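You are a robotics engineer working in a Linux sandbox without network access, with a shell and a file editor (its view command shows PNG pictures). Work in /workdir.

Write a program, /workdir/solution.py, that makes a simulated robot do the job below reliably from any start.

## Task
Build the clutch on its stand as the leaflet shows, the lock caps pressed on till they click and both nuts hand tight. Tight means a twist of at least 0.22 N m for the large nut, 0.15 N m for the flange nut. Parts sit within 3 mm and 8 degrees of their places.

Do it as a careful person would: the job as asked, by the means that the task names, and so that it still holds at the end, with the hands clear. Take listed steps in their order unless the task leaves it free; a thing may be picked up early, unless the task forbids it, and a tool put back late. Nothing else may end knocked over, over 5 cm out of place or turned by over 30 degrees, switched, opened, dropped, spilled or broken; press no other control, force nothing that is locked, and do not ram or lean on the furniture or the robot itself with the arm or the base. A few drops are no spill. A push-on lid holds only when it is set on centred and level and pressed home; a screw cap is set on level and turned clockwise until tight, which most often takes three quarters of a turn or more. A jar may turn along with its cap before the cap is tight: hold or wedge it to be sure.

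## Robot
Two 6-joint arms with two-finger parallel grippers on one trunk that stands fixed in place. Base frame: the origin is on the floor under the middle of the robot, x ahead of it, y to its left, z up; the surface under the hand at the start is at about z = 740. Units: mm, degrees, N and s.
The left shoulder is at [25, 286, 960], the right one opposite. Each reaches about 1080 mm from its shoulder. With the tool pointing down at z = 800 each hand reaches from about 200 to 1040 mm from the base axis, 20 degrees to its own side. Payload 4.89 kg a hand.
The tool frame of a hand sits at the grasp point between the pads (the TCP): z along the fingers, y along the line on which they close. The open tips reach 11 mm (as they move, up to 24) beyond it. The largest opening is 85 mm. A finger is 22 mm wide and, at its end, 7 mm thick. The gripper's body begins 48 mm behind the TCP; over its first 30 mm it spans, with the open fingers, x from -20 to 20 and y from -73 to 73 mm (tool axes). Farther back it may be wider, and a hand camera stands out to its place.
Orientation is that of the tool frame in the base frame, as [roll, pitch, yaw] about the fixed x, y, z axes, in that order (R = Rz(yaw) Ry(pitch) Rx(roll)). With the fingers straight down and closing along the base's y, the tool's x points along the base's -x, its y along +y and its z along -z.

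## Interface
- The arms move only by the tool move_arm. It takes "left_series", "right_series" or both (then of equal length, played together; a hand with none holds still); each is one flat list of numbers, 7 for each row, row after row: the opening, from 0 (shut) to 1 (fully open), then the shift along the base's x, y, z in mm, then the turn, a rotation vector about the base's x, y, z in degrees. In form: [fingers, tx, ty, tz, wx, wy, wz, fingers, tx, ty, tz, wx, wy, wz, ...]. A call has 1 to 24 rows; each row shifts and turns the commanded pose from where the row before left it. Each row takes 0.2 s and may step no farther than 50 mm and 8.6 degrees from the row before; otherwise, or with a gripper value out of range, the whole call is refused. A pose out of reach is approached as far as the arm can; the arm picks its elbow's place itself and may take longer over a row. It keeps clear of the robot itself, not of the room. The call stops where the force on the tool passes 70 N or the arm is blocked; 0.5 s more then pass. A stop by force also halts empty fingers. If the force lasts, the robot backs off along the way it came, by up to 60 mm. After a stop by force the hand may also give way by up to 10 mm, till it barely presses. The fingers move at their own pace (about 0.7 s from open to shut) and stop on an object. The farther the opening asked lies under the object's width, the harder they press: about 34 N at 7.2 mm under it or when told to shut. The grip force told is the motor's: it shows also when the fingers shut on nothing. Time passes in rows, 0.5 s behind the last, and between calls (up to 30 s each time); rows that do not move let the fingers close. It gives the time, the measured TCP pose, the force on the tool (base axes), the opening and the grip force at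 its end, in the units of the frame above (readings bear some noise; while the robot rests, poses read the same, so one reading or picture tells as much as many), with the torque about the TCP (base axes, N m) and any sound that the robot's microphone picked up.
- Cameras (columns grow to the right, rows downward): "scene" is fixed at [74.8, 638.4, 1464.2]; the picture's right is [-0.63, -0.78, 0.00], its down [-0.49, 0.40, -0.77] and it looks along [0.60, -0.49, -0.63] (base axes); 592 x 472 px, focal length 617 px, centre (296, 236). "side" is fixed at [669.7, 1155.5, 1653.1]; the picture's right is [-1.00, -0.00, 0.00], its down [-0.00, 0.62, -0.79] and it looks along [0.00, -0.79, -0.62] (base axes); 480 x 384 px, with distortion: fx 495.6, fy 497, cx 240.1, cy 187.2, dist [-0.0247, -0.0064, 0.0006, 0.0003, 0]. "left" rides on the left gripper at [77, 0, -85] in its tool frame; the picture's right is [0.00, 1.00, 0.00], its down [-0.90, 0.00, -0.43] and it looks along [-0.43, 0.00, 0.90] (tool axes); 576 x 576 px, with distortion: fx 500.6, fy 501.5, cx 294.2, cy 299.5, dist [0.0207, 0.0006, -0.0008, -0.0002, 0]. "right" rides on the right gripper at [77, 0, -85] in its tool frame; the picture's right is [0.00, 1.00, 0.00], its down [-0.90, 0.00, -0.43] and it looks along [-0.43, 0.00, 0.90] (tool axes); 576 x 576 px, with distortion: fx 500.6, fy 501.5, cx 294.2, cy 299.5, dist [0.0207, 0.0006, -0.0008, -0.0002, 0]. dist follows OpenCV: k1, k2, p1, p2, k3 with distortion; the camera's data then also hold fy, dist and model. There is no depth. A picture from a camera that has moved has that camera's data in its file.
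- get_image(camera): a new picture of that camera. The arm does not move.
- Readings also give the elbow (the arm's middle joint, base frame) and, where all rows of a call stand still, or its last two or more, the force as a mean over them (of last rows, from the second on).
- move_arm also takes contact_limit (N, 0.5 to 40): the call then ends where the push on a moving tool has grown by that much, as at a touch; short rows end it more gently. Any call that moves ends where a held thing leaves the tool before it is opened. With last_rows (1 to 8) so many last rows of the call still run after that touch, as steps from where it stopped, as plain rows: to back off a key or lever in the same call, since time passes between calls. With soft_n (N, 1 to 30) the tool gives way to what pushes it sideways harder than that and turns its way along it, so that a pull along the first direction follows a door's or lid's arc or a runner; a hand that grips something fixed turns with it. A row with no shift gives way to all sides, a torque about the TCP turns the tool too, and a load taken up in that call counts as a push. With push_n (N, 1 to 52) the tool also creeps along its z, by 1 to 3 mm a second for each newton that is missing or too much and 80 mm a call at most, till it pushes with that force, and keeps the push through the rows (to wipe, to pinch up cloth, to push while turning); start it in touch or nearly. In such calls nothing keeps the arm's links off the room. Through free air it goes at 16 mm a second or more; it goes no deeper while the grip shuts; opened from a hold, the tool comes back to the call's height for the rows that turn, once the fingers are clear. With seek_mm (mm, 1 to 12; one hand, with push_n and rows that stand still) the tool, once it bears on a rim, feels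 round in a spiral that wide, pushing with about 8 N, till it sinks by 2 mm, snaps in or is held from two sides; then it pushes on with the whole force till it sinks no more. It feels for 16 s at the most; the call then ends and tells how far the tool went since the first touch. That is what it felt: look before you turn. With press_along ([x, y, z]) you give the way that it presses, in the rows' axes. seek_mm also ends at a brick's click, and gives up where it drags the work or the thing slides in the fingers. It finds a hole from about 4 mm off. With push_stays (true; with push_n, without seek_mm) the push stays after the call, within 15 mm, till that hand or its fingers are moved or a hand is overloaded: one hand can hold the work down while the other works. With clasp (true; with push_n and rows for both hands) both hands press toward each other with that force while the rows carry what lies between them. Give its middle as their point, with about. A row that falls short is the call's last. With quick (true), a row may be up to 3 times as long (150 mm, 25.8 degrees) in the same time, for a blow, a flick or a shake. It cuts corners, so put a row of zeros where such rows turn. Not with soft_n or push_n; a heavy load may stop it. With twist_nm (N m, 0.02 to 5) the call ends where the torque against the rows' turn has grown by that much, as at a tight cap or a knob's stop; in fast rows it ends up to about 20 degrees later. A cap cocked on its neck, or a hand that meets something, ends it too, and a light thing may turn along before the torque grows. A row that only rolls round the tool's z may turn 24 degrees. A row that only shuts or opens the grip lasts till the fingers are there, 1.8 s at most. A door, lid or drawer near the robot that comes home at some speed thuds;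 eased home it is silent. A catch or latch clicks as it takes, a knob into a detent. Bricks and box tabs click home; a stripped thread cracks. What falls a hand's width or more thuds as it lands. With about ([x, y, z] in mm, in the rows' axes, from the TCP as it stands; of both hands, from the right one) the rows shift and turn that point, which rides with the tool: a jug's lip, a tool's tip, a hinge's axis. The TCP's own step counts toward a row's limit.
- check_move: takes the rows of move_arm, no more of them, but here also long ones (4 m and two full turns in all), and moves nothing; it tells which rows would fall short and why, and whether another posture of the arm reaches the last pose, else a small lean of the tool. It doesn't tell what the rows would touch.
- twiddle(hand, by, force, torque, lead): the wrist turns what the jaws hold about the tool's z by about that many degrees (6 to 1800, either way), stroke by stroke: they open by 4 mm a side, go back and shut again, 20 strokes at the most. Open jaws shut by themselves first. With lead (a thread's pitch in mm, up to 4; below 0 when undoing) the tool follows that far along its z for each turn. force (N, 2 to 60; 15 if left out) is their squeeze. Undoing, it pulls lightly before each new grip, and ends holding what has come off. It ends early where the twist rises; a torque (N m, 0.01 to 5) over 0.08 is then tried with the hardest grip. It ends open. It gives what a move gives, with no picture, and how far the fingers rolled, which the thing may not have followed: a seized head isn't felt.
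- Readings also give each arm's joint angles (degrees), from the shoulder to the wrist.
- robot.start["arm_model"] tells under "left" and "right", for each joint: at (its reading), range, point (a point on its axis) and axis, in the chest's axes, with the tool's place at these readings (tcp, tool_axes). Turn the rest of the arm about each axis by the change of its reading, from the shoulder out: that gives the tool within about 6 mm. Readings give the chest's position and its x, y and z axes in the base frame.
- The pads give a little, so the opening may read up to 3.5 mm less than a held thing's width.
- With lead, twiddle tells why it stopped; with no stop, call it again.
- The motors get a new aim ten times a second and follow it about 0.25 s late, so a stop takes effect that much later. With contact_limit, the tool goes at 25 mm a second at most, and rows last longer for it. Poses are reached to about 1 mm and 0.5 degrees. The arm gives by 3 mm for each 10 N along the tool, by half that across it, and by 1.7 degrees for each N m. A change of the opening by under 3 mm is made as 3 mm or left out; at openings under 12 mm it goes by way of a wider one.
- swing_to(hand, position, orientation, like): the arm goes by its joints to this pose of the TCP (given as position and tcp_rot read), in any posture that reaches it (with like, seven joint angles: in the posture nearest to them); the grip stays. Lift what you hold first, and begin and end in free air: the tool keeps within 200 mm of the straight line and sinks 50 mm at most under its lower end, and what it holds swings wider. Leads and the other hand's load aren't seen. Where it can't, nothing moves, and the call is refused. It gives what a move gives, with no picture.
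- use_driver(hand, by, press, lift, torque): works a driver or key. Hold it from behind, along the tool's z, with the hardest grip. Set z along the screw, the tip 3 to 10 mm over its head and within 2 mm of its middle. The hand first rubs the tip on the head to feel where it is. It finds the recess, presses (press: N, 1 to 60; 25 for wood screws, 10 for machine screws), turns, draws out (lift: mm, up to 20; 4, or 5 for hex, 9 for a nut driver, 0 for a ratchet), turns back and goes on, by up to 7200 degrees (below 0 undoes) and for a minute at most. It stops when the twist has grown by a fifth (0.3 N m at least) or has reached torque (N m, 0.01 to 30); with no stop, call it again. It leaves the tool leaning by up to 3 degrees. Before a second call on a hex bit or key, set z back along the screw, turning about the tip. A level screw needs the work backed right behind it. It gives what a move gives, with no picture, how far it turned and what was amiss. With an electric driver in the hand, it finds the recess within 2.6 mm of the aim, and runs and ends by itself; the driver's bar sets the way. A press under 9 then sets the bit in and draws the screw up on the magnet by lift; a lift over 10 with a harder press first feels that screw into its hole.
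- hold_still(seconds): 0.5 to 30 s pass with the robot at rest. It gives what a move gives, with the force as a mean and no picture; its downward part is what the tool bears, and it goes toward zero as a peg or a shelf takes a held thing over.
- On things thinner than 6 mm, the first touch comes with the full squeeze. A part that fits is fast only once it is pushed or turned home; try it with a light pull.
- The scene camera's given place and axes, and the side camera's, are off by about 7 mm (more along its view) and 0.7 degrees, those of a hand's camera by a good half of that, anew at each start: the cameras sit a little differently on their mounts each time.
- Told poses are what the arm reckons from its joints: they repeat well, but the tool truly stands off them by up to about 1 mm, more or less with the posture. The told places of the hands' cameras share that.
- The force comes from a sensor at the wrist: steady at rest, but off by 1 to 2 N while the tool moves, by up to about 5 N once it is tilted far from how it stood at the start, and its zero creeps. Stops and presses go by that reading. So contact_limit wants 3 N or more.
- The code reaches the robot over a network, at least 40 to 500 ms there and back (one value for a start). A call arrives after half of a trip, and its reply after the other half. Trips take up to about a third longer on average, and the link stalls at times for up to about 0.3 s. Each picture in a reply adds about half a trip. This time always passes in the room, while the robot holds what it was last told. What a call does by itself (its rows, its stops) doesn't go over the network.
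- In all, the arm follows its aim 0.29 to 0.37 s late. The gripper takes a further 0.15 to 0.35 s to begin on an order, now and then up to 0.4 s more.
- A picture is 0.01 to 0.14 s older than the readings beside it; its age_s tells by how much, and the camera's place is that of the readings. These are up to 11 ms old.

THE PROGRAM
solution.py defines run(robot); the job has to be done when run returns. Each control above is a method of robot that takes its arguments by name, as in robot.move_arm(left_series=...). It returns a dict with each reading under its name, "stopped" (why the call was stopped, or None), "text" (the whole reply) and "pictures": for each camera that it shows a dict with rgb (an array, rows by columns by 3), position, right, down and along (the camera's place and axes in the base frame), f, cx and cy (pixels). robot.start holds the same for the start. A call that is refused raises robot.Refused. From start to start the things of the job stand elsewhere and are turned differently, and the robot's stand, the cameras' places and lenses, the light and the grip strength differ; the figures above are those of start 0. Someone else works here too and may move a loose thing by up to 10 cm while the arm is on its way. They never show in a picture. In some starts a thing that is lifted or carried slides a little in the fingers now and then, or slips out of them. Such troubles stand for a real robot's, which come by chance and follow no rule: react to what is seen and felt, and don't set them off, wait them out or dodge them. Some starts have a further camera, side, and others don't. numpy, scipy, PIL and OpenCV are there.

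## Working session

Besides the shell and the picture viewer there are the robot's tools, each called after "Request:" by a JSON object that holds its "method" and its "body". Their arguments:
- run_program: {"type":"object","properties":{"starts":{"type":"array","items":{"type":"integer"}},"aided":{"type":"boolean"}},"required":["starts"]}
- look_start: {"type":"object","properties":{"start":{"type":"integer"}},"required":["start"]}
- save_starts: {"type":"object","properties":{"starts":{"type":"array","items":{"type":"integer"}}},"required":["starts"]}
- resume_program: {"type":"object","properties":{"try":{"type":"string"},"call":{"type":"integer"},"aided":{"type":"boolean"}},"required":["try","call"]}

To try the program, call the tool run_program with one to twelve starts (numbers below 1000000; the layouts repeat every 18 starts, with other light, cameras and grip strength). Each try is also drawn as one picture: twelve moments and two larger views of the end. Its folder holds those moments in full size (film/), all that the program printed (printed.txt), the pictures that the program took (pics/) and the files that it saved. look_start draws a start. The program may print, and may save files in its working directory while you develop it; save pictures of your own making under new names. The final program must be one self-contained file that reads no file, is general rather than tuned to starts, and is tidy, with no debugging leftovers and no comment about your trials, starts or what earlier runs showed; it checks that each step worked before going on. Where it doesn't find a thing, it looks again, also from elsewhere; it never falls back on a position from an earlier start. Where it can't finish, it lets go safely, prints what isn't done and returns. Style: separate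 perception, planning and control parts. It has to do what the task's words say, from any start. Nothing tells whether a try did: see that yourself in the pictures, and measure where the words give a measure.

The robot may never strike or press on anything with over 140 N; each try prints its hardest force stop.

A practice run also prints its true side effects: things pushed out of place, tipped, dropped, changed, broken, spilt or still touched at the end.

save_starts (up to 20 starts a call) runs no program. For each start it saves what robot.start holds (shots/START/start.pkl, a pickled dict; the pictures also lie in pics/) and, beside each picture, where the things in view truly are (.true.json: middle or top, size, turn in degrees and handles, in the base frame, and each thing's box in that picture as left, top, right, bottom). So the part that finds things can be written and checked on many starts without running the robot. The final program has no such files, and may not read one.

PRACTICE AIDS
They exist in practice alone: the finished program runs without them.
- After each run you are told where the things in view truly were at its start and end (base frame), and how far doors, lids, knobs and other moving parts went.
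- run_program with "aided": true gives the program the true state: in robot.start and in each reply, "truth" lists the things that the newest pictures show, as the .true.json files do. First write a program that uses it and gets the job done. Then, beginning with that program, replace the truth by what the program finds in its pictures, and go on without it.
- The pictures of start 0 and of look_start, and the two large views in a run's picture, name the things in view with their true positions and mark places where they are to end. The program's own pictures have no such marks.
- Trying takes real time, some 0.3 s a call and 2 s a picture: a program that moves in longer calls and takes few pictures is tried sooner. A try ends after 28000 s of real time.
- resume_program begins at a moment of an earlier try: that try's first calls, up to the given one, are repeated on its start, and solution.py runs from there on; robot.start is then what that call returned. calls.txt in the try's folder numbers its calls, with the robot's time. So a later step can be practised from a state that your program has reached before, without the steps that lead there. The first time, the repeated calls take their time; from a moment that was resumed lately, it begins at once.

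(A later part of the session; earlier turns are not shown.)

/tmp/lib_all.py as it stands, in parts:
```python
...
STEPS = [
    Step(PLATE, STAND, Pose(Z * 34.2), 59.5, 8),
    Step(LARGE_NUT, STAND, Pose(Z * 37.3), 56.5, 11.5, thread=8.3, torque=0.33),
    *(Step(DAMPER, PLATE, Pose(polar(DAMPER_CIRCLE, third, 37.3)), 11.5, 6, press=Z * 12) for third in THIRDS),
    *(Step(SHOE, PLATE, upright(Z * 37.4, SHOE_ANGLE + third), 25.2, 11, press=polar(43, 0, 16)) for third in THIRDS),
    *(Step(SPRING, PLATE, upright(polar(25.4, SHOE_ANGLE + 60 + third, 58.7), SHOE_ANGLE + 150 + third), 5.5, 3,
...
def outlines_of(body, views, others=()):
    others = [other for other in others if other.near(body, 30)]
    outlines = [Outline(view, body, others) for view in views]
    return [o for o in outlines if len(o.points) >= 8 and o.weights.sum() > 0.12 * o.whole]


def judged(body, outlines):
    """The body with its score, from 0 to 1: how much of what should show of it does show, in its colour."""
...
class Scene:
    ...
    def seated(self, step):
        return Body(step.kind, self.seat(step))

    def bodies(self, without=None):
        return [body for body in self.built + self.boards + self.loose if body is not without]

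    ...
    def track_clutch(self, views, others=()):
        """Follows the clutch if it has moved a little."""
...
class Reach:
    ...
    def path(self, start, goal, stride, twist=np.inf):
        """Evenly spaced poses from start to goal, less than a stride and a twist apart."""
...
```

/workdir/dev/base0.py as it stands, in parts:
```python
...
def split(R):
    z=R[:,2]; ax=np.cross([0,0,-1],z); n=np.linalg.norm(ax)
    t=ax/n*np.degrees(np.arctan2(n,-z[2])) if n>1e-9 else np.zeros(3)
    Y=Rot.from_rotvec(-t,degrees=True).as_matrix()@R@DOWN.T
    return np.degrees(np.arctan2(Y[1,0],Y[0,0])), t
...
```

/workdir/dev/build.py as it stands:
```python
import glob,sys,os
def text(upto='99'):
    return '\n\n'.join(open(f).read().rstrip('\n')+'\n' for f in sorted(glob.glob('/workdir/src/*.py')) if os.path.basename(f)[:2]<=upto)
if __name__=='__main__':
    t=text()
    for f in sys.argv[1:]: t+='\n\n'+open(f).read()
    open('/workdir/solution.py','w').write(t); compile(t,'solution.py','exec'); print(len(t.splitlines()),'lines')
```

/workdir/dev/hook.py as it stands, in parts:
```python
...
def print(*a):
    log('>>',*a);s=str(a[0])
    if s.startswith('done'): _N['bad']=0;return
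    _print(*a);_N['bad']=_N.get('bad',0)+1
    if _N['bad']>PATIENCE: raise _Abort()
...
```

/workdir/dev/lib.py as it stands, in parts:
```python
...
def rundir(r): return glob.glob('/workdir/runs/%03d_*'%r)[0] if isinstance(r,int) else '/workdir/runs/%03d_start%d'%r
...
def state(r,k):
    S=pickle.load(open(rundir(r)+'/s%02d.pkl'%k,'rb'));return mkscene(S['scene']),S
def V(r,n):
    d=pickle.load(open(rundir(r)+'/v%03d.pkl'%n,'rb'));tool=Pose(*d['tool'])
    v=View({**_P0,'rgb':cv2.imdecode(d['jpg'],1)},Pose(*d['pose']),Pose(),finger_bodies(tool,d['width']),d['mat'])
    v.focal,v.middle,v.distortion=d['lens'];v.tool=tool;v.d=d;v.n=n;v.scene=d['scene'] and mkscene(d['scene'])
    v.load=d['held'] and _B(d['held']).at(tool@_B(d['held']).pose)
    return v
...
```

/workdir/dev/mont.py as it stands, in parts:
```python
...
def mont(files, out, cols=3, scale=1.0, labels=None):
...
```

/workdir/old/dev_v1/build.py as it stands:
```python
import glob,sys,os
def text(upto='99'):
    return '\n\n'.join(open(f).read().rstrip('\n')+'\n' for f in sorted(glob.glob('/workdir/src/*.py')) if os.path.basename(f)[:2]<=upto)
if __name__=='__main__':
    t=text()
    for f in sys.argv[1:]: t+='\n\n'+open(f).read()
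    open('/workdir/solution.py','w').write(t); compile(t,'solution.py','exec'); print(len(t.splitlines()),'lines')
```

```bash
cd /workdir; cp solution.py old/solution_045.py; cp -r src old/src_045; cat src/32_finding.py | sed -n '150,367p'; for s in 107 108 109 110; do ls runs/045_start$s/pics | tail -2; done; nproc; uptime
```

```text
    @property
    def stand(self):
        return self.built[0]

    def frame(self, kind=STAND):
        """The foot of the stand's or the plate's axis, turned as the plate is."""
        plate = self.built[:2][-1]
        return upright(flat((plate if kind is PLATE else self.stand).pose.p) + Z * self.level, plate.pose.yaw)

    def seat(self, step):
        return self.frame(step.host) @ step.seat

    def seated(self, step):
        return Body(step.kind, self.seat(step))

    def bodies(self, without=None):
        return [body for body in self.built + self.boards + self.loose if body is not without]

    def parts(self, kind):
        return ranked(body for body in self.loose if body.kind is kind)

    def on_the_stand(self, point):
        return length(flat(point - self.stand.centre)) < 80

    def trusted(self):
        return [body for body in self.loose if body.score > SURE]

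    def wanting(self, kind):
        return sum(body.kind is kind for body in self.built + self.trusted()) < kind.count

    def forget(self, *bodies):
        self.loose = [body for body in self.loose if body not in bodies]

    @property
    def area(self):
        """The outline of the boards and the stand: there is bench under it and nothing foreign in it."""
        rim = self.stand.pose.p + polar(75, np.arange(0, 360, 20))
        return hull(np.vstack([rim] + [board.pose @ BOARD_CORNERS for board in self.boards]))

    def ground(self, points, loose=()):
        """The height of the bench, a board, the clutch or one of the loose parts under each point."""
        tops = [body.pose.p[2] + 0.2 + body.shape.span(body.pose.local(points))[1]
                for body in [*self.built, *self.boards, *loose]]
        return np.maximum(np.max(tops, 0), self.level)

    def landing(self, view, point, height):
        """Where the line of sight to the point comes down to a height over the ground."""
        levels = self.level + height + np.arange(90, -1, -1.0)
        line = view.pose.p + np.outer((levels - view.pose.p[2]) / (point - view.pose.p)[2], point - view.pose.p)
        ground = np.median(self.ground(line[:, None] + polar(6, np.arange(0, 360, 45))), 1)
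        return line[np.argmax(levels - height <= ground + 0.5)]

    def settled(self, body):
        """The body as it would come to rest if it were lowered on to the ground."""
        arms, gaps = body.skin - body.centre, body.skin[:, 2] - self.ground(body.skin)
        limits = [(-0.5, 0.5), (-0.5, 0.5), (None, None)]   # of the two slopes and the shift
        rest = linprog([0, 0, 1], -np.c_[arms[:, :2], np.ones(len(arms))], gaps, bounds=limits)
        return body.turned(swing(Z, Z - flat(rest.x))).moved(Z * rest.x[2])

    def gap_under(self, body):
        return (body.skin[:, 2] - self.ground(body.skin)).min()

    def corrected(self, body, views):
        """Sets right what edges tell poorly: a thin spring's height, and the way and height of a shiny cap."""
        if body.kind is SPRING:
            gap = self.gap_under(body)
            return body.moved(-Z * gap) if 0 < gap < 3 else body
        if body.kind is not CAP:
            return body
        others = [other for other in self.bodies() if not body.is_among([other])]
        if is_end_for_end(body, views, others):
            body = body.turned(body.pose.R[:, 1] * 180).tidied()
        gap = body.centre[2] - CAP.shape.box[1, 0] - self.ground(body.centre[None])[0]
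        if abs(body.pose.tilt - 90) > 20 or abs(gap) > 3.5 or self.on_the_stand(body.centre):
            return body
        lying = body.turned(swing(body.pose.axis, unit(flat(body.pose.axis)))).moved(-Z * gap)
        return body.at(fit_level(lying, views, others, (1, 5), (4, 2.5, 1.5)).pose)

    def credit(self, body):
        """How far a find can be believed: less among foreign things, and where other things can pass for a cap."""
        offsets = [abs(board.pose.local(body.centre) - LABEL_MIDDLE) for board in self.boards]
        on_a_label = any(np.all(offset < LABEL_HALF + 8) for offset in offsets)
        if body.kind is CAP and (on_a_label or body.is_among(self.suspect)):
            return 0.7
        return np.interp(inside(self.area, [body.centre])[0], (-42, -28), (0.75, 1))

    def recognise(self, kind, centre, views, hints=()):
        """The best pose of a part whose middle is about at centre; the first view shows it best."""
        found = self.match(kind, kind.rests, centre, views, hints)
        if kind.upsets and found.score < PLAIN:
            upset = self.match(kind, kind.upsets, centre, views, [hint for hint in hints if hint.pose.tilt > 40])
            upset.score *= 1 + 0.2 * length(flat(upset.pose.axis)) ** 2    # on edge, its sides mirror the ground
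            return upset if upset.score > max(LIKELY, found.score + 0.05) else found
        return found

    def match(self, kind, rests, centre, views, hints=()):
        """The best pose of the part in one of the rests, or near one of the hints."""
        span, firsts, guesses = 3 + 0.25 * kind.shape.radius, [], []
        for rest in rests:
            slid = [slide(centred(kind, centre, R), views[0], span) for R in ways_to_lie(kind, rest)]
            first, *second = ranked(slid)[:2]
            firsts.append(first)
            guesses += [first, *second]
            if rest % 180:
                guesses.append(first.turned(Z * 180))
            else:
                guesses.append(slide(self.settled(first), views[0], span))
        others = [other for other in self.built + self.boards + self.trusted()
                  if other.near(guesses[0], 60) and not (other in self.loose and other.clashes(guesses[0]))]
        reaches = [reach for reach in (11, 8, 6, 4, 2.5, 1.5) if reach < 5 * views[0].scale(centre)]

        def fitted(guess, shift, twist, reaches=reaches[-4:]):
            body = fit(guess, views, others, Belief(guess.pose, shift, twist), reaches).tidied()
            core = body.pose @ body.shape.core + 1.5 * Z
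            body.score *= 1 - np.any([core[:, 2] < self.level] + [other.contains(core) for other in others], 0).mean()
            body.score *= self.credit(body)
            return body

        found = best([fitted(guess, (8, 8, 4), (10, 10, 10), reaches) for guess in guesses]
                     + [fitted(guess, (8, 8, 0.1), (0.05, 0.05, 10), reaches) for guess in firsts]
                     + [fitted(hint, (2, 2, 2), (5, 5, 5)) for hint in hints])
        level = fitted(found.squared(), (2, 2, 2), (0.003, 0.003, 5))
        return level if level.score > found.score - 0.02 else found

    def track_clutch(self, views, others=()):
        """Follows the clutch if it has moved a little."""
        frame = self.frame()
        group = Group([body.at(frame.inverse() @ body.pose) for body in self.built])
        spread = (4, 3 if len(self.built) > 1 else 0.003)
        seen = fit_level(Body(Kind("clutch", group), frame), views, others, spread, (10, 6, 4, 2.5, 1.5))
        if seen.score > FAINT:
            change = upright(flat(seen.pose.p) + Z * self.level, seen.pose.yaw) @ frame.inverse()
            self.built = [body.at(change @ body.pose) for body in self.built]

    def lacks(self, body, views):
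        """Whether the views show enough of the body's place to tell that it is not there."""
        seen = judged(body, outlines_of(body, views, self.bodies(body)))
        return seen.score < 0.2 and 70 < seen.weight < np.inf

    def refit_plate(self, views):
        """Measures the plate anew, which may have turned along with its nut."""
        plate = self.built.pop()
        seen = self.recognise(PLATE, plate.centre, views, [plate])
        self.built.append(seen if seen.score > FAINT else plate)

    def review(self, views):
        """Measures the boards and the loose parts that the views show anew, and forgets parts that are gone."""
        for k, board in enumerate(self.boards):
            seen = fit_level(board, views, self.loose, (0.3, 0.1), (4, 2.5, 1.5))
            self.boards[k] = seen if seen.score > FAINT else board
        for body in sorted(self.loose, key=lambda body: -body.shape.radius):
            others = [other for other in self.bodies(body) if other.near(body, 30)]
            clear = [view for view in views if view.shows(body.pose @ body.shape.core[:60], others, 15).mean() > 0.8]
            if clear:
                spread = ((3, 3, 1.5), (5, 5, 5)) if len(clear) > 1 else ((3, 3, 0.01), (0.01, 0.01, 5))
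                seen = fit(body, clear, others, Belief(body.pose, *spread), (9, 6, 4, 2.5, 1.5))
                self.forget(body)
                if seen.score > FAINT:
                    self.loose.append(seen)
                elif body.score > SURE:
                    self.lost.append(body)

    def search(self, views, kinds=PARTS, bar=FAINT):
        """Looks in the views for the parts that are not accounted for. Returns all that might be one."""
        kinds = [kind for kind in kinds if self.wanting(kind)]
        maps = [Patches(view, self.level + 15, self.built + self.trusted()) for view in views if kinds]
        area, leads = self.area, []
        for kind in kinds:
            height = np.ptp(kind.shape.box[:, 2]) / 2
            spots = [(likeness + min(0, inside(area, [point])[0] + 40) / 300, point, patches.view)
                     for patches in maps for likeness, point in patches.spots(kind)]
            spots += [(0.5, board.pose @ (x, y, 9 + top + height), view) for board in self.boards for view in views
                      for owner, x, y, (_, top), *_ in PEGS[board.kind.name] if owner is kind and kind.count == 1]
            tried, found = [], []
            for likeness, point, view in sorted(spots, key=lambda spot: -spot[0]):
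                enough = sum(body.score > SURE for body in found + self.parts(kind)) >= kind.count
                if likeness < 0.1 or len(tried) >= (kind.count if enough else 4 * kind.count) + 2:
                    break
                centre = self.landing(view, point, height)
                fresh = all(length(centre - other) > 0.6 * kind.shape.radius for other in tried)
                if fresh and view.shows(centre[None], border=20)[0]:
                    tried.append(centre)
                    seeing = [view] + [v for v in views if v is not view and v.shows(centre[None])[0]]
                    found.append(self.recognise(kind, centre, seeing))
                    found[-1].score *= min(1.0, 0.8 + 0.5 * likeness)
            for body in ranked(body for body in found if body.score > bar):
                leads.append(body)
                if self.admit(body) and body.score > SURE and kind.shape.radius > 20:
                    for patches in maps:
                        patches.paint_out(body)
        return leads

    def comb_clutch(self, views, kind):
        """Looks for a part on the clutch by its edges alone, since its colour may not stand out there."""
        points = grid(self.stand.centre - 55, self.stand.centre + 55, 5.5 + 0.45 * kind.shape.radius)
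        points = points[length(flat(points - self.stand.centre)) < 55]
        points[:, 2] = np.median(self.ground(points[:, None] + polar(5, np.arange(0, 360, 72))), 1)
        found = []
        for centre in points + Z * np.ptp(kind.shape.box[:, 2]) / 2:
            seeing = [view for view in views if view.shows(centre[None], self.built)[0]]
            found += [self.recognise(kind, centre, seeing)] if seeing else []
        for body in sorted(found, key=lambda body: -body.evidence):
            plain = any(view.shows(body.pose @ body.shape.core, self.built).mean() > 0.7 for view in views)
            if plain and body.centre[2] < self.level + 85 and self.gap_under(body) < 2.5 and self.admit(body):
                return [body]
        return []

    def admit(self, body):
        """Takes a body in, unless a close look has refuted it, or better ones claim its place or make up its count."""
        rivals = [other for other in self.loose if other.clashes(body)]
        room = body.kind.count - 1 - sum(member.kind is body.kind for member in self.built)
        rivals += [other for other in self.parts(body.kind) if other not in rivals][room:]
        if body.score > max([LIKELY if body.is_among(self.refuted) else FAINT] + [other.score for other in rivals]) \
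                and not body.is_among(self.built) and not any(member.clashes(body) for member in self.built):
            self.forget(*rivals)
            self.loose.append(body)
        return body in self.loose
999_right.json
999_right.png
942_left.json
942_left.png
896_left.json
896_left.png
883_left.json
883_left.png
2
 20:55:04 up 19:37,  0 users,  load average: 0.13, 0.07, 0.13
```

```bash
cd /workdir; cat src/30_vision.py | sed -n '1,250p'; cat src/24_steps.py
```

```text
# ======================================================================================
# Perception: pictures, and the fit of a shape's edges to them
# ======================================================================================

# Logarithms of red and blue over green: of the bench's mat, roughly, and of other things against the mat.
MAT_TINT = np.array([-0.27, -0.16])
TINTS = {"mat": (0, 0), "wood": (0.43, -0.16), "grey": (0.28, 0.12), "yellow": (0.39, -0.39), "red": (1.05, 0.05),
         "blue": (-0.02, 0.43)}
BROWN = 0.39    # the sum of the two from which it is a shoe's lining rather than wood


class View:
    """A picture with its camera's lens and pose; `mount` corrects the pose that was told."""

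    def __init__(self, picture, told, mount, fingers=(), mat=MAT_TINT):
        self.rgb = np.asarray(picture["rgb"], np.uint8)
        self.focal = np.array([picture["f"], picture.get("fy", picture["f"])], float)
        self.middle = np.array([picture["cx"], picture["cy"]], float)
        self.distortion = np.array(picture.get("dist", np.zeros(5)), float)
        self.told, self.pose, self.fingers, self.mat = told, told @ mount, list(fingers), mat

    def project(self, points):
        local = self.pose.local(points)
        x, y = (np.clip(local[..., k] / np.maximum(local[..., 2], 1.0), -2, 2) for k in (0, 1))
        k1, k2, p1, p2, _ = self.distortion
        r2 = x * x + y * y
        gain = 1 + k1 * r2 + k2 * r2 * r2 + 2 * p1 * y + 2 * p2 * x
        return np.stack([x * gain + p2 * r2, y * gain + p1 * r2], -1) * self.focal + self.middle

    def rays(self, pixels):
        ideal = (np.asarray(pixels, float) - self.middle) / self.focal
        xy = cv2.undistortPoints(ideal.reshape(-1, 1, 2), np.eye(3), self.distortion).reshape(ideal.shape)
        return unit(np.concatenate([xy, np.ones_like(xy[..., :1])], -1) @ self.pose.R.T)

    def on_level(self, pixels, z):
        rays = self.rays(pixels)
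        return self.pose.p + rays * (z - self.pose.p[2]) / np.minimum(rays[..., 2:], -0.05)

    def scale(self, point):
        """Pixels for each mm at a point."""
        return self.focal[0] / max(self.pose.local(point)[2], 1.0)

    def shows(self, points, others=(), border=4):
        """Which of the points lie in the picture, hidden neither by the fingers nor by the others."""
        pixels = self.project(points)
        shown = np.all((pixels > border) & (pixels < np.array(self.rgb.shape[1::-1]) - 1 - border), -1)
        for body in [*self.fingers, *others]:
            if shown.any():
                shown[shown] = ~body.hides(points[shown], self.pose.p)
        return shown

    @cached_property
    def tints(self):
        logs = np.log(cv2.GaussianBlur(self.rgb.astype(np.float32), (0, 0), 0.8) + 2)
        return logs[..., ::2] - logs[..., 1:2]

    @cached_property
    def colours(self):
        """For each named colour the mask of the pixels that come nearest to it."""
        nearest = np.argmin([length(self.tints - np.float32(self.mat + tint)) for tint in TINTS.values()], 0)
        masks = {name: np.uint8(nearest == k) for k, name in enumerate(TINTS)}
        return {**masks, "brown": masks["wood"] * ((self.tints - self.mat).sum(-1) > BROWN)}

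    def mat_tint(self):
        """The tint that the mat has in this camera."""
        tints, mat = self.tints[::4, ::4].reshape(-1, 2), self.mat
        for spread in (0.25, 0.15, 0.1):
            mat = np.median(np.vstack([mat, tints[length(tints - mat) < spread]]), 0)
        return mat

    def coloured(self, points, colour):
        return sample(mask_of(self.colours, colour), self.project(points)[None], cv2.INTER_NEAREST)[0]

    @cached_property
    def slopes(self):
        smooth = cv2.GaussianBlur(self.rgb.astype(np.float32), (0, 0), 0.7)
        return cv2.Scharr(smooth, -1, 1, 0) / 32, cv2.Scharr(smooth, -1, 0, 1) / 32

    @cached_property
    def grain(self):
        """The slope that an edge must have to stand out."""
        gx, gy = self.slopes
        return 1.5 + 1.5 * float(np.median(np.sqrt(dot(gx, gx) + dot(gy, gy))[::4, ::4]))

    @cached_property
    def directions(self):
        """For each pixel the doubled angle of its slope, as a complex number that is 1 long on an edge."""
        gx, gy = self.slopes
        xx, yy, xy = dot(gx, gx), dot(gy, gy), dot(gx, gy)
        return ((xx - yy + 2j * xy) / (xx + yy + self.grain ** 2)).astype(np.complex64)


def mask_of(masks, colour):
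    return sum(masks[name] for name in colour.split())


def sample(image, pixels, mode=cv2.INTER_LINEAR):
    pixels = pixels.astype(np.float32)
    return cv2.remap(image, pixels[..., 0], pixels[..., 1], mode, borderMode=cv2.BORDER_REPLICATE)


class Outline:
    """The edges of a body that should show in a view."""

    def __init__(self, view, body, others=()):
        points, tangents, weights = body.shape.edges(body.pose.local(view.pose.p))
        shown = view.shows(body.pose @ points, others)
        self.view, self.others, self.whole = view, others, weights.sum()
        self.points, self.tangents, self.weights = points[shown], tangents[shown], weights[shown]

    def drawn(self, pose):
        """Pixels of the edge points, and the normals of the edges there."""
        pixels = self.view.project(pose @ self.points)
        ahead = self.view.project(pose @ (self.points + 0.1 * self.tangents)) - pixels
        return pixels, unit(ahead[:, ::-1] * (1, -1))

    def match(self, pose, reach):
        """For each edge point the offset in pixels to the likeliest edge in the picture, and its clarity."""
        pixels, normals = self.drawn(pose)
        steps = np.arange(-np.ceil(reach) - 0.5, np.ceil(reach) + 0.6, 0.5)
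        line = pixels[:, None] + normals[:, None] * steps[:, None]
        gx, gy = (sample(slope, line, cv2.INTER_CUBIC) for slope in self.view.slopes)
        nx, ny = normals[:, 0, None, None], normals[:, 1, None, None]
        across, along = length(gx * nx + gy * ny), length(gx * ny - gy * nx)
        clarity = (across ** 2 / (across ** 2 + 3 * along ** 2 + self.view.grain ** 2))[:, 1:-1]
        before, here, after = across[:, :-2], across[:, 1:-1], across[:, 2:]
        clarity = clarity * ((here >= before) & (here > after))
        best = np.argmax(clarity * here ** 0.3 * np.exp(-0.7 * (steps[1:-1] / reach) ** 2), 1)
        before, here, after, clarity = (a[np.arange(len(best)), best] for a in (before, here, after, clarity))
        offsets = steps[1 + best] + np.clip(0.25 * (after - before) / np.maximum(2 * here - before - after, 1e-6),
                                            -0.25, 0.25)
        return pixels + normals * offsets[:, None], offsets, clarity

    def planes(self, pose, reach):
        """Normals of the planes through the camera and the matched edges, in pixels for each mm, with weights."""
        found, _, clarity = self.match(pose, reach)
        normals = unit(np.cross(self.tangents @ pose.R.T, self.view.rays(found)))
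        gains = self.view.focal[0] / length(pose @ self.points - self.view.pose.p)
        return normals * gains[:, None], self.weights * clarity ** 2

    def support(self, pose):
        """The weight of the edges that the picture bears out."""
        _, offsets, clarity = self.match(pose, 2.0)
        slack = 0.6 + 0.2 * self.view.scale(pose @ self.points[0])
        return self.weights @ (clarity * np.exp(-0.5 * (offsets / slack) ** 2))


def outlines_of(body, views, others=()):
    others = [other for other in others if other.near(body, 30)]
    outlines = [Outline(view, body, others) for view in views]
    return [o for o in outlines if len(o.points) >= 8 and o.weights.sum() > 0.12 * o.whole]


def judged(body, outlines):
    """The body with its score, from 0 to 1: how much of what should show of it does show, in its colour."""
    if not outlines:
        return Body(body.kind, body.pose)
    borne, whole = sum(o.support(body.pose) for o in outlines), 3.0 + sum(o.weights.sum() for o in outlines)
    if body.kind.colour:
        core = body.pose @ body.shape.core
        shown = [(o.view, core[o.view.shows(core, o.others)]) for o in outlines]
        hits = [view.coloured(points, body.kind.colour) for view, points in shown if len(points)]
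        borne *= min(1.0, 2 * np.concatenate([[1], *hits]).mean())
    return Body(body.kind, body.pose, borne / whole, whole)


@dataclass
class Belief:
    """A pose with its spread along and about three axes, from which a fit may depart at a cost."""
    pose: Pose
    shift: tuple = (30, 30, 30)
    twist: tuple = (30, 30, 30)
    axes: np.ndarray = field(default_factory=lambda: np.eye(3))

    def rows(self, pose, centre):
        gain = np.kron(np.eye(2), self.axes.T) / np.array([*self.shift, *self.twist], float)[:, None]
        return gain, gain @ np.r_[pose @ centre - self.pose @ centre, turn_vector(pose.R @ self.pose.R.T)]


def fit(body, views, others=(), belief=None, reaches=(6, 4, 2.5, 1.5)):
    """Moves the body till its edges lie on those in the views."""
    pose, centre = body.pose, body.shape.centre
    belief = belief or Belief(pose)
    outlines, drawn = outlines_of(body, views, others), pose
    for reach in reaches:
        if not outlines:
            break
        normals, weights = (np.concatenate(a) for a in zip(*(o.planes(pose, reach) for o in outlines)))
        points = np.vstack([o.points for o in outlines])
        eyes = np.vstack([np.tile(o.view.pose.p, (len(o.points), 1)) for o in outlines])
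        for softness in (0.8, 0.5, 0.35, 0.35):
            placed, pivot = pose @ points, pose @ centre
            misses = dot(normals, placed - eyes)
            slopes = np.hstack([normals, np.radians(np.cross(placed - pivot, normals))])
            weighted = slopes.T * (0.5 * weights / (1 + (misses / (softness * reach)) ** 2))
            gain, departure = belief.rows(pose, centre)
            step = -np.linalg.solve(weighted @ slopes + gain.T @ gain, weighted @ misses + gain.T @ departure)
            pose = pose.turned(step[3:], pivot).moved(step[:3])
        if length(pose @ centre - drawn @ centre) + length(turn_vector(pose.R @ drawn.R.T)) / 2 > 1:
            outlines, drawn = outlines_of(body.at(pose), views, others), pose
    return judged(body.at(pose), outlines)


def slide(body, view, span, others=()):
    """Shifts the body on its level, by up to span, to where its edges agree best with one view."""
    outline = Outline(view, body, others)
    if len(outline.points) < 8:
        return Body(body.kind, body.pose, 0.0)
    pixels, normals = outline.drawn(body.pose)
    thin = slice(None, None, 1 + len(pixels) // 250)
    pixels, normals, weights = np.round(pixels[thin]).astype(int), normals[thin], outline.weights[thin]
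    reach = int(np.ceil(span * view.scale(body.centre)))
    field_ = np.pad(view.directions, reach)
    total = np.zeros((2 * reach + 1,) * 2, np.complex64)
    for (u, v), factor in zip(pixels, (weights * (normals[:, 0] - 1j * normals[:, 1]) ** 2).astype(np.complex64)):
        total += factor * field_[v:v + 2 * reach + 1, u:u + 2 * reach + 1]
    v, u = np.unravel_index(np.argmax(total.real), total.shape)
    goal = view.on_level(view.project(body.centre) + (u - reach, v - reach), body.centre[2])
    return Body(body.kind, body.pose.moved(goal - body.centre), total.real[v, u] / (3.0 + weights.sum()))


def calibrate(views, stand, level=None):
    """Finds the correction of a hand camera's pose, and the stand's place, from views of it and maybe its level."""
    matches = []
    for view in views:
        near = slide(stand, view, 14)
        alone = fit(near, [view], belief=Belief(near.pose, (8, 8, 8), (1, 1, 1)), reaches=(12, 8, 5, 3, 2, 1.5))
        if alone.score > 0.3:
            outline = Outline(view, alone)
            normals, weights = outline.planes(alone.pose, 1.5)
            matches.append((view.told, outline.points, normals @ view.pose.R * np.sqrt(weights)[:, None]))
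    if len(matches) < 4:
        return None

    def misses(x):
        mount = Pose(x[:3], turn(x[3:6]))
        rows = [dot(normals, (told @ mount).local(points + x[6:])) for told, points, normals in matches]
        return np.concatenate(rows + [x[:3] / 8, x[3:6], [100 * (x[8] - level) if level else 0]])

    x = np.r_[np.zeros(6), stand.pose.p]
    x = least_squares(misses, x).x
    x = least_squares(misses, x, loss="soft_l1", f_scale=0.5).x
    return Pose(x[:3], turn(x[3:6])), Body(STAND, Pose(x[6:]))


def told_pose(picture):
    axes = np.stack([picture["right"], picture["down"], picture["along"]], 1)
    return Pose(picture["position"], Rotation.from_matrix(axes).as_matrix())
# ======================================================================================
# Models: the steps of the leaflet
# ======================================================================================

@dataclass(eq=False)
class Step:
    """A part and its seat. Heights count from that seat."""
    kind: Kind
    host: Kind                  # the seat is given from the foot of this one's axis
    seat: Pose
    lead: float                 # the height at which the part meets its pin or shaft
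    slack: float                # the height from which it may be let go
    thread: float = 0.0         # the height from which it is screwed down
    torque: float = 0.0         # in N m, to which it is tightened
    press: np.ndarray = None    # where the part may be pressed home
    click: bool = False         # whether it has to be
    rolls: tuple = (0,)         # turns about its x with which it may go on

    def misfit(self, part, seat):
        """How far any point of the part is from its place."""
        yaw, period = part.pose.yaw - seat.yaw, part.kind.period
        if self.host is PLATE and period:
            yaw -= wrap(yaw, period)
        return length(part.skin - seat @ upright((0, 0, 0), yaw) @ part.shape.skin).max()


STEPS = [
    Step(PLATE, STAND, Pose(Z * 34.2), 59.5, 8),
    Step(LARGE_NUT, STAND, Pose(Z * 37.3), 56.5, 11.5, thread=8.3, torque=0.33),
    *(Step(DAMPER, PLATE, Pose(polar(DAMPER_CIRCLE, third, 37.3)), 11.5, 6, press=Z * 12) for third in THIRDS),
    *(Step(SHOE, PLATE, upright(Z * 37.4, SHOE_ANGLE + third), 25.2, 11, press=polar(43, 0, 16)) for third in THIRDS),
    *(Step(SPRING, PLATE, upright(polar(25.4, SHOE_ANGLE + 60 + third, 58.7), SHOE_ANGLE + 150 + third), 5.5, 3,
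           rolls=(0, -10, 10)) for third in THIRDS),
    Step(RING, PLATE, upright(Z * 54.2, PIVOT_ANGLE), 8.3, 4.5),
    *(Step(CAP, PLATE, Pose(polar(PIVOT_CIRCLE, PIVOT_ANGLE + third, 56.5)), 6.0, 5.1, press=Z * 8, click=True)
      for third in THIRDS),
    Step(SPACER, STAND, Pose(Z * 47.5), 46, 25),
    Step(DRUM, STAND, upright(Z * 35.7, 37), 28, 6),
    Step(WASHER, STAND, Pose(Z * 80.8), 12.7, 6),
    Step(FLANGE_NUT, STAND, Pose(Z * 84.0), 9.5, 10.5, thread=8.0, torque=0.24),
]
```

```bash
cd /workdir; cat dev/lib.py; for r in runs/*; do n=$(ls $r/v*.pkl 2>/dev/null | wc -l); [ $n -gt 60 ] && echo -n "$(basename $r):$n "; done; echo; ls runs/045_start109 | head; tail -150 runs/045_start109/calls.txt | head -5 | cut -c1-150
```

```text
import sys,pickle,time,glob,os
sys.path.insert(0,'/workdir/dev')
import build
_t=build.text(); open('/tmp/lib_all.py','w').write(_t); exec(compile(_t,'/tmp/lib_all.py','exec'))
from mont import mont
from truth import things
np.set_printoptions(precision=2,suppress=True,linewidth=200)
exec(open('/workdir/dev/draw.py').read())
def old_view(e,mount=Pose()):
    p=e['pic'];r=e['read'];s=e['side']
    C=Rotation.from_matrix(np.stack([p['right'],p['down'],p['along']],1)).as_matrix()
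    tool=Pose(r[s+'_position'],Rotation.from_euler('xyz',r[s+'_tcp_rot'],degrees=True).as_matrix())
    v=View(p,Pose(p['position'],C),mount,finger_bodies(tool,r[s+'_grip_width']));v.tool=tool;v.e=e
    return v
KIND={'clutch stand':STAND,'drive plate':PLATE,'clutch drum':DRUM,'retaining ring':RING,'brass spacer':SPACER,'thick washer':WASHER,'clutch shoe':SHOE,'rubber damper':DAMPER,'clutch spring':SPRING,'large nut':LARGE_NUT,'flange nut':FLANGE_NUT,'lock cap':CAP}
BYNAME={k.name:k for k in (*PARTS,*BOARDS,STAND,FINGER)};BYNAME.update(plate=PLATE,ring=RING,cap=CAP)
_P0=pickle.load(open('/workdir/shots/0/start.pkl','rb'))['pictures']['left']
def kept(f):
    d=pickle.load(open(f,'rb'));v=View({**_P0,'rgb':d['rgb']},Pose(*d['pose']),Pose(),[Body(FINGER,Pose(*x)) for x in d['fingers']])
    B=lambda L:[Body(BYNAME[k],Pose(p,R)) for k,p,R in L]
    return v,B(d['bodies']),B(d['others'])
import json
from PIL import Image
def pic_view(f,mount=Pose(),width=None,rig=None):
    p=json.load(open(f[:-4]+'.json'));p['rgb']=np.array(Image.open(f).convert('RGB'));t=told_pose(p)
    return View(p,t,mount,finger_bodies(t@rig.inverse(),width) if rig else ())
def _B(t): return Body(BYNAME[t[0]],Pose(t[1],t[2]),t[3])
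def rundir(r): return glob.glob('/workdir/runs/%03d_*'%r)[0] if isinstance(r,int) else '/workdir/runs/%03d_start%d'%r
def mkscene(L):
    sc=Scene(_B(L[0][0]));sc.built,sc.boards,sc.loose=[[_B(t) for t in l] for l in L];return sc
def reach_of(r,side):
    s=int(rundir(r).split('start')[1]);f='/workdir/shots/%d/start.pkl'
    st=pickle.load(open(f%s if os.path.exists(f%s) else f%(s%18),'rb'))
    return Reach(st['arm_model'][side],Pose(st['chest position'],np.array(st['chest axes']).T))
def state(r,k):
    S=pickle.load(open(rundir(r)+'/s%02d.pkl'%k,'rb'));return mkscene(S['scene']),S
def V(r,n):
    d=pickle.load(open(rundir(r)+'/v%03d.pkl'%n,'rb'));tool=Pose(*d['tool'])
    v=View({**_P0,'rgb':cv2.imdecode(d['jpg'],1)},Pose(*d['pose']),Pose(),finger_bodies(tool,d['width']),d['mat'])
    v.focal,v.middle,v.distortion=d['lens'];v.tool=tool;v.d=d;v.n=n;v.scene=d['scene'] and mkscene(d['scene'])
    v.load=d['held'] and _B(d['held']).at(tool@_B(d['held']).pose)
    return v
def RES(r,n):
    t=pickle.load(open(rundir(r)+'/r%03d.pkl'%n,'rb'));return [V(r,k) for k in t[0]],_B(t[1]),t
def P(R,n):
    f=glob.glob(rundir(R)+'/pics/%03d_*.png'%n)
    return pic_view(f[0]) if f else None
def pics(R,a,b): return [(n,v) for n in range(a,b) for v in [P(R,n)] if v]
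def crop(v,c,half,size=280,g=0.7):
    return np.uint8(255*(overlay(v,[centred(CAP,np.array(c,float),np.eye(3))],size,dots=False,half=half*v.scale(np.array(c,float)))/255.)**g)
def rebuild(R,xy,upto,ns):
    """scene and view maker of a run without hook (right arm)"""
    L=[v for n,v in pics(R,1,60)][:7];mat=L[0].mat_tint()
    for v in L: v.mat=mat
    mount,stand=calibrate(L[1:],Body(STAND,Pose((*xy,740))))
    tool=Pose(np.zeros(3));rig=Pose((77,0,-85),Rotation.from_matrix(np.array([(0,1,0),(-.9,0,-.43),(-.43,0,.9)]).T).as_matrix())
    def view(n,w=85):
        v=pic_view(glob.glob(rundir(R)+'/pics/%03d_*.png'%n)[0],mount,w,rig);v.mat=mat;v.n=n;v.tool=v.told@rig.inverse();return v
    vs=[view(n) for n in ns];top=None
    for yaw in range(0,120,3):
        f=upright(stand.pose.p,yaw);s=sum(judged(b,outlines_of(b,vs)).score for b in [Body(st.kind,f@st.seat) for st in STEPS[8:11]])
        top=max(top or (0,0),(s,yaw))
    sc=Scene(stand);sc.built+=[Body(st.kind,upright(stand.pose.p,top[1])@st.seat) for st in STEPS[:upto]];sc.track_clutch(vs)
    return sc,view
023_start0:217 024_start14:420 024_start3:163 024_start7:170 025_start17:134 026_start10:64 026_start6:191 027_start37:168 027_start38:94 027_start44:200 027_start48:194 028_start36:167 028_start40:178 028_start41:223 028_start51:194 028_start52:167 028_start56:178 030_start42:178 030_start45:175 030_start46:155 030_start47:181 030_start49:173 030_start53:191 032_start57:163 032_start58:208 032_start59:188 032_start61:175 032_start64:195 032_start68:194 035_start67:178 035_start70:175 035_start74:171 036_start74:77 037_start74:126 038_start75:165 038_start76:163 038_start77:198 038_start78:169 038_start79:163 038_start80:182 038_start81:191 038_start82:177 038_start83:173 038_start84:163 038_start85:183 038_start86:182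 039_start75:247 039_start76:219 039_start78:157 039_start79:110 039_start80:97 039_start82:245 039_start83:233 039_start84:177 041_start78:69 042_start76:133 042_start78:118 042_start79:63 042_start80:132 042_start82:104 042_start83:121 
calls.txt
film
film.png
pics
printed.txt
solution.py
686 1546.8 s move_arm
687 1550.2 s move_arm
688 1550.3 s get_image
689 1554.9 s move_arm
690 1555.1 s get_image
```

```bash
cd /workdir; cat > /tmp/a.py <<'E'
from lib import *
import collections
rows=[]
for d in sorted(glob.glob('/workdir/runs/038_*')+glob.glob('/workdir/runs/032_*')+glob.glob('/workdir/runs/035_*')+glob.glob('/workdir/runs/030_*')):
    R=(int(os.path.basename(d)[:3]),int(d.split('start')[1]))
    ns=sorted(int(f[-7:-4]) for f in glob.glob(d+'/v???.pkl'))
    for k in range(3,20):
        try:
            if k<19:
                sc,S=state(R,k);vs=[V(R,n) for n in [n for n in ns if n<=S['call']][-2:]]
            else:
                vs=[V(R,n) for n in ns[-2:]];sc=vs[-1].scene
                if len(sc.built)<19: continue
                sc.track_clutch(vs);sc.built.append(sc.seated(STEPS[-1]))
        except Exception as e: continue
        for b in sc.built[3:]:
            s=judged(b,outlines_of(b,vs,sc.bodies(b)))
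            rows.append((R,k,b.kind.name,s.score,s.weight))
pickle.dump(rows,open('/tmp/rows.pkl','wb'))
T=collections.defaultdict(list)
for R,k,n,s,w in rows:
    if 50<w<np.inf: T[k,n].append((s,w))
for (k,n),L in sorted(T.items()):
    L.sort();
    if L[0][0]<0.4: print(k,STEPS[k-1].kind.name,'|',n,len(L),' '.join('%.2f/%d'%x for x in L[:4]),'med %.2f'%L[len(L)//2][0])
E
time dev/py /tmp/a.py
```

```text
6 shoe | damper 81 0.36/99 0.38/104 0.38/110 0.40/116 med 0.71
7 shoe | damper 81 0.31/103 0.33/97 0.35/96 0.37/99 med 0.53
8 shoe | damper 81 0.34/95 0.36/98 0.36/86 0.38/100 med 0.48
9 spring | damper 81 0.29/92 0.30/87 0.32/98 0.33/89 med 0.47
10 spring | damper 81 0.31/99 0.32/105 0.34/114 0.38/111 med 0.50
11 spring | damper 81 0.22/90 0.30/85 0.32/81 0.32/111 med 0.47
12 retaining ring | shoe 81 0.39/182 0.41/133 0.44/153 0.45/170 med 0.60
13 lock cap | shoe 81 0.35/115 0.39/161 0.44/125 0.45/201 med 0.58
14 lock cap | shoe 81 0.40/127 0.41/109 0.42/165 0.44/105 med 0.58
15 lock cap | shoe 78 0.34/176 0.39/166 0.39/137 0.41/254 med 0.60
16 spacer | shoe 78 0.33/182 0.38/154 0.40/151 0.45/273 med 0.58
16 spacer | spring 78 0.27/251 0.30/253 0.32/245 0.32/255 med 0.60
17 drum | lock cap 3 0.28/50 0.39/51 0.44/50 med 0.39
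17 drum | retaining ring 1 0.32/58 med 0.32
17 drum | spring 33 0.29/91 0.33/67 0.36/61 0.38/78 med 0.46
18 washer | lock cap 3 0.39/51 0.41/50 0.43/51 med 0.41
18 washer | retaining ring 1 0.31/54 med 0.31
18 washer | spring 36 0.30/75 0.33/96 0.34/64 0.36/85 med 0.46
19 flange nut | lock cap 4 0.11/50 0.15/51 0.24/50 0.34/51 med 0.24
19 flange nut | retaining ring 2 0.25/54 0.30/55 med 0.30
19 flange nut | spring 37 0.09/65 0.11/80 0.14/56 0.15/88 med 0.22
real	3m43.257s
user	3m32.399s
sys	0m8.389s
```

```bash
cd /workdir; cat > /tmp/b.py <<'E'
from lib import *
ims=[];lab=[]
for s in (107,108,109,110):
    R=(45,s);d=rundir(R)
    calls=[l.split() for l in open(d+'/calls.txt') if l[0].isdigit()]
    gi=[int(c[0]) for c in calls if c[-1]=='get_image']
    gaps=[b for a,b in zip(gi,gi[1:]) if b-a>14]
    n0=gaps[-1];ns=[n for n in gi if n>=n0][:4];print(s,gaps[-3:],ns)
    for n in ns:
        f=glob.glob(d+'/pics/%03d_*.png'%n)[0];ims.append(np.array(Image.open(f).convert('RGB').resize((340,340))));lab.append('%d %d'%(s,n))
mont(ims,'/workdir/view/a.png',4,labels=lab)
E
dev/py /tmp/b.py
```

```text
107 [149, 821] [821, 823, 825, 827]Traceback (most recent call last):
  File "/tmp/b.py", line 10, in <module>
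    f=glob.glob(d+'/pics/%03d_*.png'%n)[0];ims.append(np.array(Image.open(f).convert('RGB').resize((340,340))));lab.append('%d %d'%(s,n))
      ~~~~~~~~~~~~~~~~~~~~~~~~~~~~~~~~~^^^
IndexError: list index out of range
```

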